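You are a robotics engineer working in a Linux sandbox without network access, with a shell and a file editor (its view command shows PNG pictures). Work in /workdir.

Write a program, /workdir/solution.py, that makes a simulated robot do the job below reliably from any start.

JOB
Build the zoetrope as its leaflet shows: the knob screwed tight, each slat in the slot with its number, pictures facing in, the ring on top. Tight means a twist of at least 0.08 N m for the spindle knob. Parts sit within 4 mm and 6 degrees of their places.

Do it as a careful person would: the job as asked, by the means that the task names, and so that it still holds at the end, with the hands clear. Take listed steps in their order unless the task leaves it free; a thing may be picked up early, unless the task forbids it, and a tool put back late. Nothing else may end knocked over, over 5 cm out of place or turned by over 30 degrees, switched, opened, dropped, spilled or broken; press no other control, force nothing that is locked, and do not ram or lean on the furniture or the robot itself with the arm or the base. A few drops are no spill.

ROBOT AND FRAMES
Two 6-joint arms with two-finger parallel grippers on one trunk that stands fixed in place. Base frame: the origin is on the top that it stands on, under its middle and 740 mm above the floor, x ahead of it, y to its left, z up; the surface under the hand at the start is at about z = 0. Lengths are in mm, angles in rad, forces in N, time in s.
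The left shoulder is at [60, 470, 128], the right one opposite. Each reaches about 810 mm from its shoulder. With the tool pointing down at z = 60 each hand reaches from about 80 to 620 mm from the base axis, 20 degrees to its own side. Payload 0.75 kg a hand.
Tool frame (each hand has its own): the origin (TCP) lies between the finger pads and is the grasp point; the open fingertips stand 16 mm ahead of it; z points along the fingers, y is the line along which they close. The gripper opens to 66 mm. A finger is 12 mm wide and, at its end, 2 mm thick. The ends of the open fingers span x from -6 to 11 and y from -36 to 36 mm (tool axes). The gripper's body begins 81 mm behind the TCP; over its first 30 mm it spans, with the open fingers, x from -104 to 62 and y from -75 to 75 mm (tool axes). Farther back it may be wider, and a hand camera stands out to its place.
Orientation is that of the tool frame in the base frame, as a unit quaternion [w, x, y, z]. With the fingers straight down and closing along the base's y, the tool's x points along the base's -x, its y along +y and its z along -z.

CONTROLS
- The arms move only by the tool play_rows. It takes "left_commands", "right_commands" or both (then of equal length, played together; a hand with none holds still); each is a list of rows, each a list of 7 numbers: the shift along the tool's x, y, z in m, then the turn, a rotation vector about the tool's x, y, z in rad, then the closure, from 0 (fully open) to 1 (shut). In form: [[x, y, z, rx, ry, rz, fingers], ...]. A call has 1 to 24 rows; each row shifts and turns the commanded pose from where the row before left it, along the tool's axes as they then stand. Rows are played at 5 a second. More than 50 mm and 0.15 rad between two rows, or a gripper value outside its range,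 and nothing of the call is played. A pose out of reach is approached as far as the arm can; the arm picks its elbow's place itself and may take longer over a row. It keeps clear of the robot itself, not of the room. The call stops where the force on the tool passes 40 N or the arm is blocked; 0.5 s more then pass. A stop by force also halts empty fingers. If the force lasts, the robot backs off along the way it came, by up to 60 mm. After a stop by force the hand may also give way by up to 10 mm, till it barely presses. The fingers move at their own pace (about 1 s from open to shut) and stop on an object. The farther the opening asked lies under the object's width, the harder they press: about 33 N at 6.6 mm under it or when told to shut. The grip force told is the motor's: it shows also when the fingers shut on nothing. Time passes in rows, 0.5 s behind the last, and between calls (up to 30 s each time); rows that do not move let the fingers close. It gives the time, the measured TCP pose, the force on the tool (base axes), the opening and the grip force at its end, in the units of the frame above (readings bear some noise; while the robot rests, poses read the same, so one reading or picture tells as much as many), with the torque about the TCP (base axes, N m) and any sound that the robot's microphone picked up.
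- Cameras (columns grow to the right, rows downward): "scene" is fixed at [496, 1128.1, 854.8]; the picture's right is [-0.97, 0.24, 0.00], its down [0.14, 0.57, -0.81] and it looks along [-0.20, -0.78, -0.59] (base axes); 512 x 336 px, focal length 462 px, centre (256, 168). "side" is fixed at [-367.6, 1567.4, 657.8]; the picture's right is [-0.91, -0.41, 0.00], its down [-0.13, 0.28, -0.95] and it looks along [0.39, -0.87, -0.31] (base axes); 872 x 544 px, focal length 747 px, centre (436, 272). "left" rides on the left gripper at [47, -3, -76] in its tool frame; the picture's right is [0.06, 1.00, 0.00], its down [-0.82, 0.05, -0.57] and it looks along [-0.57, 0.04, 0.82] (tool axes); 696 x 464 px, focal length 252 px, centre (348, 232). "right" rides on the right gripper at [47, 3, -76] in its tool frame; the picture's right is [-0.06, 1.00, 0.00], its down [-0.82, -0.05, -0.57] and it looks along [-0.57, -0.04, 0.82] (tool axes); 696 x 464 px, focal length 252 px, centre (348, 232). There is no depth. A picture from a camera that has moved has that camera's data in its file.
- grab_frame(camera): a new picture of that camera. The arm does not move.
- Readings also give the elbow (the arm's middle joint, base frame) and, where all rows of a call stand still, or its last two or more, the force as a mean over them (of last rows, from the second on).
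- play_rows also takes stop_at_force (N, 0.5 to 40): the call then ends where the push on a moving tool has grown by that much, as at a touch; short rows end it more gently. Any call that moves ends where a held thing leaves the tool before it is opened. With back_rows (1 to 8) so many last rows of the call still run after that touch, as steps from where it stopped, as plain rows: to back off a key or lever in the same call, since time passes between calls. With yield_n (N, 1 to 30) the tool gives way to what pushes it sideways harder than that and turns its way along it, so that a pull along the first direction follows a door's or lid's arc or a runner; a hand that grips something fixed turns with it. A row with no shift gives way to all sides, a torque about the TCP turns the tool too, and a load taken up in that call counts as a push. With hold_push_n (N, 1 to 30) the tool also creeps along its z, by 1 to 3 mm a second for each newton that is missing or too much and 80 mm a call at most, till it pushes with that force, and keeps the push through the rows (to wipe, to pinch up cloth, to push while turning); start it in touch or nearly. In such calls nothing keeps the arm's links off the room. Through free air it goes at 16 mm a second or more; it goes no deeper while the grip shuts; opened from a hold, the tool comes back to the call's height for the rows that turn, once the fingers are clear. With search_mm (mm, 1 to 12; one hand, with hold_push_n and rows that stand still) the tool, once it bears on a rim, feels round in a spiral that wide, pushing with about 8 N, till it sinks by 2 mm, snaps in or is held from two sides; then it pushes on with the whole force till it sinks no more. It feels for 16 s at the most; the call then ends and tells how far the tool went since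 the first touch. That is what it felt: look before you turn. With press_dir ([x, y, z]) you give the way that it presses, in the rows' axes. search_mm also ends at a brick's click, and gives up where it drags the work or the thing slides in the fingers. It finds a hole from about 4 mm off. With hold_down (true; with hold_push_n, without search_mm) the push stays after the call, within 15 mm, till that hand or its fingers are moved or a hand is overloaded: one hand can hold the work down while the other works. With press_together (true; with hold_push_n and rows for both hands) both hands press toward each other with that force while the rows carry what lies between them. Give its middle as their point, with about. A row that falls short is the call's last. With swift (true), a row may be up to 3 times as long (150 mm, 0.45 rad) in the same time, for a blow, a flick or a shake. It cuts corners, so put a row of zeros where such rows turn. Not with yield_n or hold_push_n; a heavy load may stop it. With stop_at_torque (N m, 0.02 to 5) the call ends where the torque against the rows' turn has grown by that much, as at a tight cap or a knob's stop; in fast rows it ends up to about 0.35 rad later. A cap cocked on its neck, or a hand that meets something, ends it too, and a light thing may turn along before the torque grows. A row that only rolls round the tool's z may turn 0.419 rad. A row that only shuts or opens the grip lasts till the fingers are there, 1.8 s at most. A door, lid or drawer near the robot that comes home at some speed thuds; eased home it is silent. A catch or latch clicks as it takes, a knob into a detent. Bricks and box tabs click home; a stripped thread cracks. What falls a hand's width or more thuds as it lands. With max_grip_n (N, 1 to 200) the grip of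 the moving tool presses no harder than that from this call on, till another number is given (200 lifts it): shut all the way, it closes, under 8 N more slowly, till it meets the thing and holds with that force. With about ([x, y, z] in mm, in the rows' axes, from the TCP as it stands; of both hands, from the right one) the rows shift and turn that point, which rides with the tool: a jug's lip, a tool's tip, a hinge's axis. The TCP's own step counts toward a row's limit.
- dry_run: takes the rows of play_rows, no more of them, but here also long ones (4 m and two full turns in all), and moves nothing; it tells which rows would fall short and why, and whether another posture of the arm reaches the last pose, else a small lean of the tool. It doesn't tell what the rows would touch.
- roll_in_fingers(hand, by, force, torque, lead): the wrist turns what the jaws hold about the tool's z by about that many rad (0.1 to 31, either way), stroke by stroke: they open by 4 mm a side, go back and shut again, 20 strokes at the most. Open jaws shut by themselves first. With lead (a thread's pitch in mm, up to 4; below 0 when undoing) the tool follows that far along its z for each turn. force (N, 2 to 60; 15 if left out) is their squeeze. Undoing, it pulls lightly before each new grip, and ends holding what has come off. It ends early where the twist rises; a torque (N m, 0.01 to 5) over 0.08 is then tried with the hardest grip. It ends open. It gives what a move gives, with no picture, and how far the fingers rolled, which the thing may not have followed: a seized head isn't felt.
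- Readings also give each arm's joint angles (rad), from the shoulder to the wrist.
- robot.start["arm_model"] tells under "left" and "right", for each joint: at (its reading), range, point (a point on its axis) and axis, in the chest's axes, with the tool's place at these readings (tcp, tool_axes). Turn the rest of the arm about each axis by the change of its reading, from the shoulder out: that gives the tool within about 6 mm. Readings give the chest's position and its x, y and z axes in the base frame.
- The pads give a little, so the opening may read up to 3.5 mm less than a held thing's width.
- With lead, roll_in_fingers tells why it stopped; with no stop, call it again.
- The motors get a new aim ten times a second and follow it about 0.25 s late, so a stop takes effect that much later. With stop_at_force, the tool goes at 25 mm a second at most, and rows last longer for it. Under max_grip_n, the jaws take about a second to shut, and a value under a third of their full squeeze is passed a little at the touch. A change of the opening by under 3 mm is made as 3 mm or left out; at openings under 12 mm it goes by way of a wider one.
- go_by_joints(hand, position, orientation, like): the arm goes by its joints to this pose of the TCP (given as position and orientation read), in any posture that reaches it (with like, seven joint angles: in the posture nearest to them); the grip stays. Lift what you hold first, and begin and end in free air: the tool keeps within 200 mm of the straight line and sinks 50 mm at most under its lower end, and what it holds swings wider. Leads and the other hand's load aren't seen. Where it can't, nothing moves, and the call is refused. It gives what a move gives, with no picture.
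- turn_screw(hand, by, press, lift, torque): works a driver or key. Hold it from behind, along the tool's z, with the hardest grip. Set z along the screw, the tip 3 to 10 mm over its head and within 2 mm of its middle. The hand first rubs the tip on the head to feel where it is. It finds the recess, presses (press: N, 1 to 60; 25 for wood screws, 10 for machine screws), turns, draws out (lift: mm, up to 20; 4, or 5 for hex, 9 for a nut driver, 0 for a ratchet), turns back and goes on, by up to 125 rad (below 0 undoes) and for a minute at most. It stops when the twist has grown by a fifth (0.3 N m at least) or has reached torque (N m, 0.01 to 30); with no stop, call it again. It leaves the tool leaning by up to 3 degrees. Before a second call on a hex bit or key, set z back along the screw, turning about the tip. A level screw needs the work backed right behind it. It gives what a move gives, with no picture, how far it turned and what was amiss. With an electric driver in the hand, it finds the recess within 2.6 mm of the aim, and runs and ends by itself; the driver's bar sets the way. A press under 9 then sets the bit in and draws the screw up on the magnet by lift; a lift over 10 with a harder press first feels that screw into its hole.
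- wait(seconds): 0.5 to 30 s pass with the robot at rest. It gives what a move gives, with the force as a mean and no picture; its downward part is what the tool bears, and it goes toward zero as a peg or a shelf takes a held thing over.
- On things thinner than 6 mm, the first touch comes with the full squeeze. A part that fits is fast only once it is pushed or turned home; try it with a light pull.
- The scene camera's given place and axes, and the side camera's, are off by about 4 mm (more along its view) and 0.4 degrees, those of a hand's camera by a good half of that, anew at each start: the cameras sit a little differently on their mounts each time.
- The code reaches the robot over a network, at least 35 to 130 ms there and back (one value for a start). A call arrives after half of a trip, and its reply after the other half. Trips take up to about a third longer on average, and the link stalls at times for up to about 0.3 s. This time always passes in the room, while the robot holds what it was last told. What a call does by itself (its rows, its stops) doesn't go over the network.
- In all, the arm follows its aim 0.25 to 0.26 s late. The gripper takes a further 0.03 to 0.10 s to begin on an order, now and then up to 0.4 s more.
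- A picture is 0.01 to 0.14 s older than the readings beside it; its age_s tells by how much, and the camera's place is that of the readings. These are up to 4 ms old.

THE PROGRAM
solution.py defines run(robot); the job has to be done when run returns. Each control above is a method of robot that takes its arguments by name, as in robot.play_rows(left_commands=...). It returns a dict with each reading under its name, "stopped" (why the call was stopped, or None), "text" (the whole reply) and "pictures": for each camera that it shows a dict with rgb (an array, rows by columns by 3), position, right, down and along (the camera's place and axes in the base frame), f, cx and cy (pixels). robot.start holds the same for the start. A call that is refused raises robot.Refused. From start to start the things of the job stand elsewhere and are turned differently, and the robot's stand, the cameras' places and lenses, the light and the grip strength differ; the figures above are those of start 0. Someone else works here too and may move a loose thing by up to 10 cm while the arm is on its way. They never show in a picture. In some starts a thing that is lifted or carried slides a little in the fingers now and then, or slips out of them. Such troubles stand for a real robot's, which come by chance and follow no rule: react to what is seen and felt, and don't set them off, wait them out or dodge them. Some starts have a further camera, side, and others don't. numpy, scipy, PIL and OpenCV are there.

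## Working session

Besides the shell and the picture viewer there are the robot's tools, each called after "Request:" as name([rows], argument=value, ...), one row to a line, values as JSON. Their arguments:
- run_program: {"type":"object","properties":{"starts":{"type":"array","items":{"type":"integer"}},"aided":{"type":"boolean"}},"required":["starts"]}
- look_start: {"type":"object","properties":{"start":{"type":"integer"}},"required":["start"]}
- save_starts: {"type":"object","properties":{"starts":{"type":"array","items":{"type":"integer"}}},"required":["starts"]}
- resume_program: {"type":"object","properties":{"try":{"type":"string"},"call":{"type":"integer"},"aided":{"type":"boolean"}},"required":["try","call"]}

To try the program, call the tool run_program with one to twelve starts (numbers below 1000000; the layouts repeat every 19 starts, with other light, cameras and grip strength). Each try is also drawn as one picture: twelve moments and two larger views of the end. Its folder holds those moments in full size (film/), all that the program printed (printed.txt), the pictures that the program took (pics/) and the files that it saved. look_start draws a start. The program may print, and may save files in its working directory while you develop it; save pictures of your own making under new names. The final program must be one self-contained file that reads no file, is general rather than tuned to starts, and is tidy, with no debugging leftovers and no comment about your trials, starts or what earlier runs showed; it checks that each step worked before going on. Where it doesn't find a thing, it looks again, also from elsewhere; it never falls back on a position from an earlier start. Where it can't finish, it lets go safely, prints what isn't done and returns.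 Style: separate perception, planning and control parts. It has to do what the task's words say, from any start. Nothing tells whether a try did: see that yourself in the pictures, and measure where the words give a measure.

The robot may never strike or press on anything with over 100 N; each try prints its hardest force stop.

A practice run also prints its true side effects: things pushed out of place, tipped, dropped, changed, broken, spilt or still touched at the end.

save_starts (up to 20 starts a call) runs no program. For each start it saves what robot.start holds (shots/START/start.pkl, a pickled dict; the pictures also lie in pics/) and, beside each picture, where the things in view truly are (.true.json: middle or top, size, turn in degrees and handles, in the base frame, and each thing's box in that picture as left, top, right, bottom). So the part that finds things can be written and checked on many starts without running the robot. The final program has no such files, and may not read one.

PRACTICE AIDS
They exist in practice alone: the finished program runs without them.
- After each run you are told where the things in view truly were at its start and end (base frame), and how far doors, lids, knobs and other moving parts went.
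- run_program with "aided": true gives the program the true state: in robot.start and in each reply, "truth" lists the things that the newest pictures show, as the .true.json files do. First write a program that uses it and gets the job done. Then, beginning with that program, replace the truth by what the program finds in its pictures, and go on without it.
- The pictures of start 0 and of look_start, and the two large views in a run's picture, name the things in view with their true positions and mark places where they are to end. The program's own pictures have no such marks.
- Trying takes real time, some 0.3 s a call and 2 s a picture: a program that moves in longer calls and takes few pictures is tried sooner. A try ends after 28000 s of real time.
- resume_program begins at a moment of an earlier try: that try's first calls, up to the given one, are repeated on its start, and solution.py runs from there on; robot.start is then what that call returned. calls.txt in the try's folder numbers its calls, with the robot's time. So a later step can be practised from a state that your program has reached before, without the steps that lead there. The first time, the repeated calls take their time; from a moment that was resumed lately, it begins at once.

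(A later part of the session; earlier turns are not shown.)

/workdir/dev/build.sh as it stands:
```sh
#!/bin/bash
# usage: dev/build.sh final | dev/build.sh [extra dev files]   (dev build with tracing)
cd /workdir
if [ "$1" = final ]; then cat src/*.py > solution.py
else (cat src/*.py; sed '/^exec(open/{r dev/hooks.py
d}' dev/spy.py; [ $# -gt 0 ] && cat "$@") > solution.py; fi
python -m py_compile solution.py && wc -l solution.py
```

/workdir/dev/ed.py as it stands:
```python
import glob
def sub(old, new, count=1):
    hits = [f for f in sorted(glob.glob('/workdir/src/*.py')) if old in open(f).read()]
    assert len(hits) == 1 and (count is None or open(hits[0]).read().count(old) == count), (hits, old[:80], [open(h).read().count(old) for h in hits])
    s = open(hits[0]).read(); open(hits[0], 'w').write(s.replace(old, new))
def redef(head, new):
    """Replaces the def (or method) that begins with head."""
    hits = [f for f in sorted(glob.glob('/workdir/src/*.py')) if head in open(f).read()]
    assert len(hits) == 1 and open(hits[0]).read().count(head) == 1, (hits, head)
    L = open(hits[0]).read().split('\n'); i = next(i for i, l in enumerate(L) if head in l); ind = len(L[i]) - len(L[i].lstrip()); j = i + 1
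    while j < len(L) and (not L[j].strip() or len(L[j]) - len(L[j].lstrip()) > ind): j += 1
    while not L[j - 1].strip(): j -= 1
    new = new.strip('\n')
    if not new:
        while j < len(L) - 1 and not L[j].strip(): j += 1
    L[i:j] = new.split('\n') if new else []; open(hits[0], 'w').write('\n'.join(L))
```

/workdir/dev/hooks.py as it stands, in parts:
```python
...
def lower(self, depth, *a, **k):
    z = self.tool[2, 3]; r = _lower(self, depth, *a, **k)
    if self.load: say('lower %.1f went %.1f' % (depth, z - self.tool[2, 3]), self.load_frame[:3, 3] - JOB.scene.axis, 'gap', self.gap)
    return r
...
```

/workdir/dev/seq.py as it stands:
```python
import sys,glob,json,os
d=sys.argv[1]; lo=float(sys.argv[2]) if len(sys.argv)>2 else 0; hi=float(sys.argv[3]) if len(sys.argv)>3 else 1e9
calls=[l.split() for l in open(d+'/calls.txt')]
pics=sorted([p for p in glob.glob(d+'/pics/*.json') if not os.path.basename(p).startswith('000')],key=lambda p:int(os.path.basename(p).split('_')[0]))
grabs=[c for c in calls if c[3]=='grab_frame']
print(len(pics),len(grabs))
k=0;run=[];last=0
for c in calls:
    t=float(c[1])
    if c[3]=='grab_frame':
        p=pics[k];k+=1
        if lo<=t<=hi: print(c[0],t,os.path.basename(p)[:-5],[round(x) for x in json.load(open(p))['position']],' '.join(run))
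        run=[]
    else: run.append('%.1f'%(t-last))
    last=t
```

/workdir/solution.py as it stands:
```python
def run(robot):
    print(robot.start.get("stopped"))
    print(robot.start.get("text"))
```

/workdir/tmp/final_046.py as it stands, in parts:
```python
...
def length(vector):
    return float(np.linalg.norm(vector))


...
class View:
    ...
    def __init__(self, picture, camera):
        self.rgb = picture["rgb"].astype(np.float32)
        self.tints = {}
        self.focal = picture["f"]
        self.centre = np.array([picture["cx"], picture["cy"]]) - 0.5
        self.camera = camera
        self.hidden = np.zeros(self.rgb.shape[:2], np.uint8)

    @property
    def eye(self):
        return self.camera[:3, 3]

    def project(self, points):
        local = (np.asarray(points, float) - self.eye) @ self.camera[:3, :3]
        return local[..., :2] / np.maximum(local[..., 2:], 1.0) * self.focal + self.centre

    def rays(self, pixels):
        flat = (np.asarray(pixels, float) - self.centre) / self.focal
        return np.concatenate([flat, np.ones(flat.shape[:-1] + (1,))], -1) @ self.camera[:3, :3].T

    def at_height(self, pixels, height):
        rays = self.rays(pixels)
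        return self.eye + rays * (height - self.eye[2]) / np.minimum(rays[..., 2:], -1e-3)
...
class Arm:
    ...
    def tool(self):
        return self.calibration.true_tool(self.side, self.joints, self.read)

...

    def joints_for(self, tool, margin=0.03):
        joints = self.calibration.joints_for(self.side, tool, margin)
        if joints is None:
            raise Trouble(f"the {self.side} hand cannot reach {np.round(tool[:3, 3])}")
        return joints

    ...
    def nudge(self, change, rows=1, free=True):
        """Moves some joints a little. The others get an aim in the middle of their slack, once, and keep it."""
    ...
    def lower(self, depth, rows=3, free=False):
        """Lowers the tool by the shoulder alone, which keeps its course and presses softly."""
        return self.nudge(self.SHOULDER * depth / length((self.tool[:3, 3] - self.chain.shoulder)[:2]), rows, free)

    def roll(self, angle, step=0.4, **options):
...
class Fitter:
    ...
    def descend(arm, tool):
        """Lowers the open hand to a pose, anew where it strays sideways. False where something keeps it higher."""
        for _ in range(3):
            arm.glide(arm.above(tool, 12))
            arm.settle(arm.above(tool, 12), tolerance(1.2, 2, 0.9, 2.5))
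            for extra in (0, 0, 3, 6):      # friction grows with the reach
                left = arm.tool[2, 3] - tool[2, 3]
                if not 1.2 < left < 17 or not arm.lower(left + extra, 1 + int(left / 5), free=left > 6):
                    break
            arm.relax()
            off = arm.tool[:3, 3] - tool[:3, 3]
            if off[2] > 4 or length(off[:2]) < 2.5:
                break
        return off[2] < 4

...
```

```bash
cd /workdir && cat src/55_grips.py
```

```text
# ======================================================================================
# Planning: grips, and where to put things
# ======================================================================================

STAND_OFF = 45.0
YAWS = np.arange(-180, 180, 15) * DEG
Grip = namedtuple("Grip", "arm hold gap")     # hold: the tool's pose in the part's frame


def grip_width(name):
    if name in TUBES:
        return 2 * TUBES[name].radius
    widths = {"foot": 2 * SPINDLE_RADIUS, "disc": 2 * HUB_RADIUS, "ring": RING_RADIUS + 1 - RING_INNER}
    return widths.get(name, SLAT_THICKNESS)


def pinch(point, axes, depth, middle=PAD_MIDDLE):
    """The tool's pose with a point between its pads, so deep behind the fingertips."""
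    return pose(point, axes) @ pose((-middle, 0, depth - FINGER_TIP))


def tube_grips(name, frame):
    """(cost, pose) of the ways to take a small part by its round wall; a lying one so that it can be stood up."""
    def overreach(lean, depth, under):
        return max(0, 1.5 + 5 * abs(math.sin(lean)) + depth * math.cos(lean) - under)

    radius, height = TUBES[name][:2]
    centre, lying = middle_of(name, frame), tilt_of(frame) > 45 * DEG
    under = radius if lying else height / 2
    if lying:
        ways = itertools.product(heading(frame[:3, 2]) + np.array([0, math.pi]), np.array([55, 48, 42, -35]) * DEG)
    else:
        ways = itertools.product(YAWS, np.array([0, 20, 32, 44, 54, -20, -32]) * DEG)
    for yaw, lean in ways:
        depth = np.clip((under - 1.5 - 5 * abs(math.sin(lean))) / math.cos(lean), 3, 8)
        point, axes = centre + overreach(lean, depth, under) * Z, tool_axes(yaw, lean)
        if lying:
            point -= overreach(math.pi / 2 - abs(lean), depth, height / 2) * np.sign(lean) * toward(yaw)
        else:
            axes = turn_onto(Z, frame[:3, 2]) @ axes
        middle = 0 if name == "knob" and not lean else PAD_MIDDLE
        yield (0 if lying or not lean else 3 + 2 * lean ** 2), pinch(point, axes, depth, middle)


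def grips(name, frame):
    """(cost, pose) of the ways to take a part."""
    if name in TUBES:
        return list(tube_grips(name, frame))
    if name == "ring":
        wall = (RING_RADIUS + 1 + RING_INNER) / 2
        holds = [pinch(wall * toward(yaw) + 3 * Z, tool_axes(yaw + sign * math.pi / 2), 0)
                 for yaw in YAWS for sign in (1, -1)]
    elif name in NUMBERS:
        holds = [pinch(SLAT_HEIGHT * Z, tool_axes(sign * math.pi / 2), 17) for sign in (1, -1)]
    elif name == "foot":
        return [(3 * lean, frame @ pinch(62 * Z, tool_axes(yaw, lean), 8))
                for yaw in YAWS for lean in np.array([0, 14, 28]) * DEG]
    else:
        holds = [pinch(12 * Z, tool_axes(yaw), 0) for yaw in YAWS]
    return [(0, frame @ hold) for hold in holds]


def work_seat(planner):
    """The place on the disc's rim at which both hands set slats in best; x points outward."""
    def cost(seat):
        options = [(0, tool, 25 * seat[:3, 0]) for _, tool in grips(1, seat)]
        return max(planner.best_pose(arm, options, room, 25)[0] for arm in planner.arms) + 0.05 * seat[0, 0]

    scene = planner.scene
    room = Room(scene, planner.cloud(scene.mounted), hand_hulls(20))
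    rim_top = pose(SLOT_RADIUS * X + (SEATS["disc"] + RIM_TOP) * Z)
    return min((pose(scene.axis, turn(angle * Z)) @ rim_top for angle in YAWS), key=cost)


def turn_to_work(planner, number):
    """How far the disc has to turn to bring a slot to the work place."""
    return wrapped(heading(work_seat(planner)[:3, 0]) - heading(planner.scene.seat(number)[:3, 0]))


def choose_grip(planner, name):
    """The hand and the hold that make a part easiest to take and to mount."""
    def onward(arm, hold):
        if name in NUMBERS:
            way_in = [scene.seat(name) @ pose((out, 0, SLOT_DEPTH + up)) for out, up in ((0, 0), (35, 14))]
            stuck = planner.effort(arm, turned_about(scene.axis, 45 * DEG * Z) @ work @ hold) == math.inf
            return min(30, max(planner.effort(arm, place @ hold) for place in way_in)) + 5 * stuck
        if name == "disc":
            on_spindle = pose(scene.axis + SPINDLE_TOP * Z, work[:3, :3] @ turn(30 * DEG * Z))
            return min(3, planner.effort(arm, on_spindle @ hold))
        return max((planner.effort(arm, pose(spot, frame[:3, :3]) @ hold) for spot in way), default=0)

    scene, best = planner.scene, (math.inf, None)
    frame, work, way = scene.frame(name), work_seat(planner), way_to_better_site(planner) if name == "foot" else []
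    sunk = scene.floor(frame[:3, 3]) - carry(frame, np.concatenate(bodies(name)))[:, 2].min()
    frame = shifted(frame, max(0, sunk) * Z)
    for arm, spare in itertools.product([arm for arm in planner.arms if not arm.load], (22, 12)):
        gap = grip_width(name) + spare
        options = [(cost + 6 / spare + onward(arm, inverse(frame) @ tool), tool, STAND_OFF * Z)
                   for cost, tool in grips(name, frame)]
        cost, tool = planner.best_pose(arm, options, planner.room(arm, gap, [name], other_hand=False))
        if cost < best[0]:
            best = cost, Grip(arm, inverse(frame) @ tool, gap)
    if best[1] is None:
        raise Trouble(f"no hand can take the {title(name)}")
    return best[1]


def choose_centring(planner, offset):
    """The grip on the ring, where it belongs, whose fingers close along its offset and so push it back."""
    seat, best = planner.scene.seat("ring"), (math.inf, None)
    gap = grip_width("ring") + 14 + 2 * length(offset)
    options = [(20 * (tool[:3, 0] @ unit(offset)) ** 2, tool, STAND_OFF * Z) for _, tool in grips("ring", seat)]
    for arm in planner.arms:
        cost, tool = planner.best_pose(arm, options, planner.room(arm, gap, planner.scene.mounted, other_hand=False))
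        if cost < best[0]:
            best = cost, Grip(arm, inverse(seat) @ tool, gap)
    if best[1] is None:
        raise Trouble("no hand can centre the ring")
    return best[1]


def choose_placing(planner, arm, place, turn_cost=0.0):
    """(cost, frame) of the part in hand standing at a place, turned as suits the arm best."""
    options = [(turn_cost * yaw ** 2, place @ pose(axes=turn(yaw * Z)) @ inverse(arm.in_hand), 35 * Z) for yaw in YAWS]
    room = Room(planner.scene, planner.cloud([arm.load, *planner.scene.mounted]), hand_hulls(arm.gap + 16))
    cost, tool = planner.best_pose(arm, options, room)
    return cost, None if tool is None else tool @ arm.in_hand


def spot_gaps(planner, spots, but=()):
    """How far each spot on the table is from the nearest thing or board's edge."""
    edges = [carry(board, BOARD_EDGES) for board in planner.scene.boards.values()]
    cloud = np.concatenate([planner.cloud(but), *edges])
    return cKDTree(cloud[cloud[:, 2] < 150, :2]).query(np.asarray(spots)[..., :2])[0]


def free_spots(planner, arm, room):
    """Spots in a hand's easy reach with this much room round them, the handiest first."""
    middle = arm.chain.shoulder * (1, 1, 0) + 330 * toward(-np.sign(arm.chain.shoulder[1]) * 0.6)
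    spots = box(np.arange(-220, 161, 20), np.arange(-200, 201, 20), [0])
    spots = middle + spots[np.argsort(np.linalg.norm(spots, axis=1), kind="stable")]
    return spots[(spot_gaps(planner, spots) > room) & (np.abs(spots[:, 1]) < abs(arm.chain.shoulder[1]) - room / 2)]


def choose_spot(planner, arm):
    """The frame in which to stand the part in hand on a free spot."""
    radius = np.linalg.norm(np.concatenate(bodies(arm.load))[:, :2], axis=1).max()
    drop = max(0, 1 - carry(inverse(arm.in_hand), hand_hulls(arm.gap)[0])[:, 2].min())      # the fingers may stand out
    best = math.inf, None
    for spot in free_spots(planner, arm, radius + 30):
        option = choose_placing(planner, arm, pose(spot + (planner.scene.floor(spot) + drop) * Z))
        best = min(best, option, key=lambda each: each[0])
        if best[0] < 2:
            return best[1]
    if best[1] is None:
        raise Trouble(f"there is no room to put the {title(arm.load)} down")
    return best[1]


def choose_cloth_way(planner, arm, start, goal):
    """A hand's poses at both ends for carrying a cloth unturned; the fingertips stay above any part under it."""
    def best(place, yaw):
        point = place + (planner.scene.floor(place) + 17) * Z
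        options = [(3 * lean ** 2, pinch(point, tool_axes(yaw, lean), 0), CLOTH_HANG * Z)
                   for lean in np.arange(0, 41, 8) * DEG]
        return planner.best_pose(arm, options, room)

    room = Room(planner.scene, planner.cloud(["cloth", *TUBES]), hand_hulls(FULL_GAP))
    ways = [(best(start, yaw), best(goal, yaw)) for yaw in YAWS]
    (_, first), (_, second) = min(ways, key=lambda way: way[0][0] + way[1][0])
    if first is None or second is None:
        raise Trouble("the cloth is out of reach")
    return first, second


def way_to_better_site(planner):
    """Spots through which to slide the foot, ending where both hands reach it clearly better; none if all is well."""
    def cost(spots):
        reach = np.max([np.linalg.norm((spots - arm.chain.shoulder)[..., :2], axis=-1) for arm in planner.arms], 0)
        return reach + 0.15 * np.linalg.norm(spots - start, axis=-1)

    def open_from(first, spots):
        shares = np.linspace(0, 1, 12)[:, None]
        gaps = spot_gaps(planner, first + shares[..., None] * (spots - first), planner.scene.mounted) - FOOT_RADIUS
        return spots[(gaps > np.minimum(18, gaps[0] - 2 + 30 * shares)).all(0)]

    start, sites = planner.scene.axis, box(np.arange(235, 340, 5), np.arange(-60, 100, 5), [0])
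    sites = sites[cost(sites) < cost(start) - 15]
    ways = [[site] for site in open_from(start, sites)]
    ways += [[via, site] for via in open_from(start, start + 35 * rim(8)) for site in open_from(via, sites)]
    return min(ways, key=lambda way: cost(way[-1]) + 15 * len(way) + 0.01 * length(way[-1] - way[0]), default=[])


def title(name):
    return f"slat {name}" if name in NUMBERS else name


def choose_turning(planner, angle):
    """The grip, on the disc's rim or on a slat in it, for turning it by this angle; and the width that it takes."""
    scene, best = planner.scene, (math.inf, None, None)
    disc, onward = scene.frame("disc"), turned_about(scene.axis, angle * Z)
    for arm, number in itertools.product([arm for arm in planner.arms if not arm.load], NUMBERS):
        seated = number in scene.mounted
        width = SLAT_THICKNESS if seated else DISC_RADIUS - RIM_INNER
        tip = (0, 0, SLAT_HEIGHT - SLOT_DEPTH - 17) if seated else ((DISC_RADIUS + RIM_INNER) / 2 - SLOT_RADIUS, 0, -6)
        tools = [disc @ slot_frame(number) @ pinch(tip, tool_axes(sign * math.pi / 2), 0) for sign in (1, -1)]
        options = [(planner.effort(arm, onward @ tool), tool, STAND_OFF * Z) for tool in tools
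                   if abs(wrapped(heading(-tool[:3, 0]) - heading(tool[:3, 3] - arm.chain.shoulder)) + angle) < 2.6]
        cost, tool = planner.best_pose(arm, options, planner.room(arm, width + 14, ["disc", number], other_hand=False))
        if cost < best[0]:
            best = cost, Grip(arm, inverse(disc) @ tool, width + 14), width
    if best[1] is None:
        raise Trouble("no hand can turn the disc")
    return best[1:]
```

Request:
resume_program(try="047_start192", call=163)

```text
start 192: the program ran to its end; ended at 246 s after 0 calls; force stops 1, the hardest at 50 N; side effects: zo board l is still touched; picture: runs/051_start192/film.png
truly, at the start (base frame, mm): zoetrope foot middle [324.0, 34.0, 47.0], turned -92.0 degrees; brass bearing middle [198.0, 327.0, 6.0], turned 94.0 degrees; slotted disc middle [228.0, 207.0, 21.0], turned 83.0 degrees; white spacer middle [208.0, 412.0, 9.0], turned 89.0 degrees; picture slat middle [498.0, -254.0, 52.0], turned -90.0 degrees; picture slat middle [485.0, 373.0, 52.0], turned -85.0 degrees; picture slat middle [499.0, -416.0, 52.0], turned -90.0 degrees; picture slat middle [498.0, 211.0, 52.0], turned -85.0 degrees; picture slat middle [475.0, 480.0, 52.0], turned -85.0 degrees; picture slat middle [497.0, -200.0, 52.0], turned -90.0 degrees; picture slat middle [489.0, 319.0, 52.0], turned -85.0 degrees; picture slat middle [499.0, -362.0, 52.0], turned -90.0 degrees; picture slat middle [480.0, 427.0, 52.0], turned -85.0 degrees; picture slat middle [497.0, -147.0, 52.0], turned -90.0 degrees; picture slat middle [498.0, -308.0, 52.0], turned -90.0 degrees; picture slat middle [494.0, 265.0, 52.0], turned -85.0 degrees
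truly, at the end (base frame, mm): zoetrope foot middle [228.0, -4.0, 47.0], turned -89.0 degrees; slotted disc middle [228.0, -4.0, 61.0], turned 114.0 degrees; white spacer middle [208.0, 412.0, 9.0], turned 89.0 degrees; picture slat middle [498.0, -254.0, 52.0], turned -90.0 degrees; picture slat middle [484.0, 373.0, 52.0], turned -85.0 degrees; picture slat middle [499.0, -416.0, 52.0], turned -90.0 degrees; picture slat middle [498.0, 211.0, 52.0], turned -85.0 degrees; picture slat middle [475.0, 480.0, 52.0], turned -85.0 degrees; picture slat middle [497.0, -200.0, 52.0], turned -90.0 degrees; picture slat middle [489.0, 319.0, 52.0], turned -85.0 degrees; picture slat middle [499.0, -362.0, 52.0], turned -90.0 degrees; picture slat middle [480.0, 427.0, 52.0], turned -85.0 degrees; picture slat middle [497.0, -147.0, 52.0], turned -90.0 degrees; picture slat middle [498.0, -308.0, 52.0], turned -90.0 degrees; picture slat middle [494.0, 265.0, 52.0], turned -85.0 degrees; top ring middle [265.0, -235.0, 17.0], turned 147.0 degrees
stopped in row 1 (left hand): the force on the tool passed its limit at 50 N (the readings are from after the stop); the commanded pose is now the measured one
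t: 245.7
left_position: [222.5, 410.8, 16.8]
left_orientation: [-0.307, 0.025, 0.951, -0.002]
left_contact_force: [2.8, -1.0, 4.8]
left_moment: [0.15, -0.28, -0.06]
left_finger_gap: 30.7
left_finger_force: 0.0
left_joint angles: [0.216, 0.145, 0.0, 2.339, 0.12, 1.276, 0.093]
left_elbow: [160.2, 448.0, 416.0]
right_position: [301.0, -336.3, 257.4]
right_orientation: [0.017, -0.254, 0.967, 0.001]
right_contact_force: [1.6, 1.0, 1.0]
right_moment: [-0.15, 0.12, -0.01]
right_finger_gap: 66.1
right_finger_force: 0.1
right_joint angles: [0.511, -0.293, 0.0, 1.782, -0.007, 1.621, -0.003]
right_elbow: [34.0, -485.1, 432.1]
left joints allow a turn about the tool's z of: [3.142, -2.967]
chest position: [0.2, 0.0, 128.1]
chest axes: [[1.0, 0.0, 0.0001], [0.0, 1.0, 0.0001], [-0.0001, -0.0001, 1.0]]
stops so far: 1, the hardest at 50 N
stopped in row 1 (left hand): the force on the tool passed its limit at 50 N (the readings are from after the stop); the commanded pose is now the measured one
```

```bash
cd /workdir && python dev/seq.py runs/046_start184 930 1100 | cut -c1-170; grep -n "def offset_from_seat" -A48 src/70_look.py; python dev/mont.py runs/046_start184/pics/{708,711,713,715}_right.png -c 2 -s 1 -o tmp/m.png
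```

```text
122 122
599 931.7 651_left [145, 19, 235] 1.2 0.8 1.2 0.9 1.4 2.2 7.9 1.0 1.2
607 940.5 659_left [159, 32, 261] 1.3 0.8 1.4 1.2 0.8 1.2 2.1
611 948.6 664_right [290, -196, 149] 2.1 3.2 2.7
621 965.2 674_left [155, 244, 313] 1.2 0.8 1.3 0.8 1.4 2.0 4.7 1.7 2.6
622 965.6 675_right [187, -13, 259] 
630 973.7 683_left [176, 198, 248] 1.3 0.8 0.8 0.9 1.8 1.2 1.2
631 975.1 684_right [190, -14, 242] 
638 982.0 691_left [155, 246, 311] 0.9 0.8 0.8 1.8 1.2 1.4
639 983.3 692_right [188, -11, 243] 
646 991.1 699_right [192, -7, 266] 0.9 0.8 1.9 0.9 1.2 2.0
650 999.3 704_right [196, -49, 298] 1.9 2.6 3.4
652 1001.5 706_right [237, -55, 302] 2.1
654 1004.5 708_right [163, -29, 299] 2.9
655 1005.1 709_right [163, -29, 299] 
657 1007.4 711_right [197, -49, 301] 2.3
659 1009.6 713_right [235, -56, 304] 2.1
661 1012.6 715_right [163, -30, 296] 2.9
665 1021.2 719_left [261, 132, 272] 2.4 3.5 2.6
677 1035.4 731_right [165, -143, 203] 1.3 0.8 0.8 0.9 1.2 0.8 0.8 0.8 1.5 2.0 3.2
678 1036.7 732_left [270, 129, 265] 
685 1044.8 739_left [256, 126, 263] 1.3 0.8 1.8 0.9 1.2 2.0
689 1052.0 744_left [194, 154, 301] 1.8 3.1 2.2
691 1055.0 746_left [141, 102, 300] 2.9
693 1059.3 748_left [272, 156, 299] 4.2
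705 1074.0 760_left [219, 131, 262] 1.9 2.2 1.2 0.8 1.3 0.8 0.8 0.8 1.2 1.6 2.0
706 1074.5 761_left [219, 131, 262] 
419:    def offset_from_seat(self, first, name, allowed):
420-        """The shift from a part's seat to where it shows, or None. It looks from more sides while that is too much."""
421-        offsets = []
422-        for arm, swing in [(first, None), *itertools.product((first, self.mover.other(first)), (0, 0.7, -0.7))]:
423-            middle = middle_of(name, self.scene.seat(name))
424-            view = arm.look() if swing is None else self.look_at(arm, middle, 200, swing=swing, lean=25 * DEG)
425-            if view is not None:
426-                self.sight(view, self.scene.base)
427-                fit = self.fit_at_seat(self.calibration.refresh(view), name)
428-                if fit.share > self.LIKELY and fit.count > 10:
429-                    offsets.append(middle_of(name, fit.pose) - middle_of(name, self.scene.seat(name)))
430-                    if length(offsets[-1] / allowed) < 1:
431-                        return offsets[-1]
432-            if len(offsets) == 4:
433-                break
434-        return np.median(offsets, 0) if len(offsets) > 1 else None
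```

View /workdir/tmp/m.png

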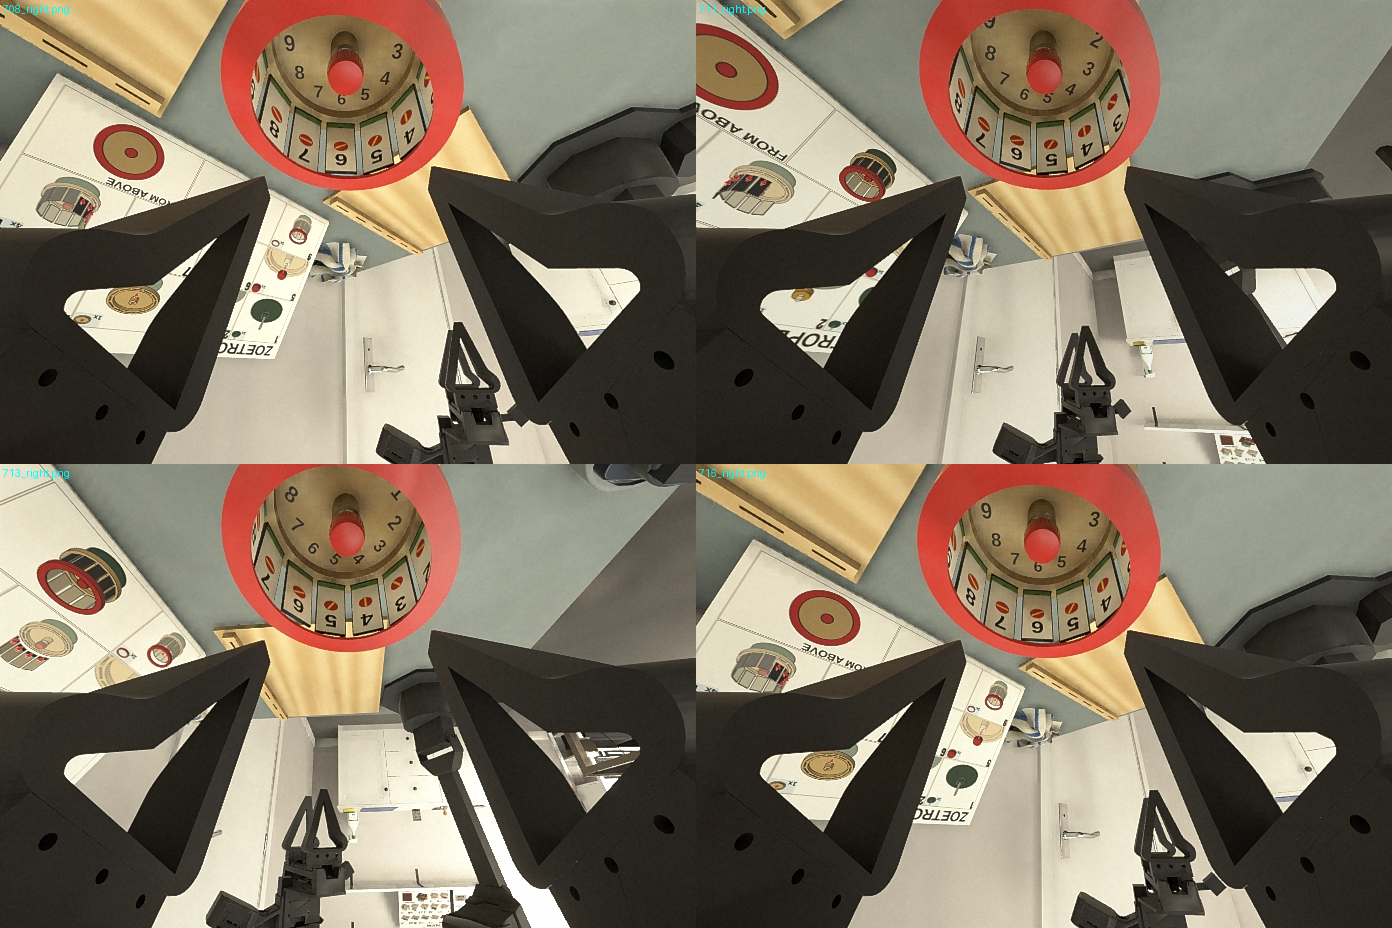

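```bash
cd /workdir && python - <<'E'
import sys
sys.path.insert(0,'dev')
from ed import *
sub('''            for extra in (0, 0, 3, 6):      # friction grows with the reach
                left = arm.tool[2, 3] - tool[2, 3]
                if not 1.2 < left < 17 or not arm.lower(left + extra, 1 + int(left / 5), free=left > 6):
''','''            for extra in (0, 0, 0.007, 0.014):      # rad at the shoulder, against its friction
                left = arm.tool[2, 3] - tool[2, 3]
                if not 1.2 < left < 17 or not arm.lower(left + extra * arm.reach, 1 + int(left / 5), free=left > 6):
''',1)
sub('''    def joints_for(self, tool, margin=0.03):
        joints = self.calibration.joints_for(self.side, tool, margin)
''','''    @property
    def reach(self):
        return length((self.tool[:3, 3] - self.chain.shoulder)[:2])

    def joints_for(self, tool, margin=0.03):
        joints = self.calibration.joints_for(self.side, tool, margin)
''',1)
sub('''        return self.nudge(self.SHOULDER * depth / length((self.tool[:3, 3] - self.chain.shoulder)[:2]), rows, free)
''','''        return self.nudge(self.SHOULDER * depth / self.reach, rows, free)
''',1)
E
grep -n "\.reach\b" src/*.py dev/hooks.py dev/spy.py; awk 'length>120' src/*.py; dev/build.sh final; diff solution.py tmp/final_046.py; cp solution.py tmp/final_052.py
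```

```text
src/60_arm.py:179:        return self.nudge(self.SHOULDER * depth / self.reach, rows, free)
src/80_handle.py:35:                if not 1.2 < left < 17 or not arm.lower(left + extra * arm.reach, 1 + int(left / 5), free=left > 6):
2778 solution.py
1568,1571d1567
<     @property
<     def reach(self):
<         return length((self.tool[:3, 3] - self.chain.shoulder)[:2])
< 
1696c1692
<         return self.nudge(self.SHOULDER * depth / self.reach, rows, free)
---
>         return self.nudge(self.SHOULDER * depth / length((self.tool[:3, 3] - self.chain.shoulder)[:2]), rows, free)
2212c2208
<             for extra in (0, 0, 0.007, 0.014):      # rad at the shoulder, against its friction
---
>             for extra in (0, 0, 3, 6):      # friction grows with the reach
2214c2210
<                 if not 1.2 < left < 17 or not arm.lower(left + extra * arm.reach, 1 + int(left / 5), free=left > 6):
---
>                 if not 1.2 < left < 17 or not arm.lower(left + extra, 1 + int(left / 5), free=left > 6):
```

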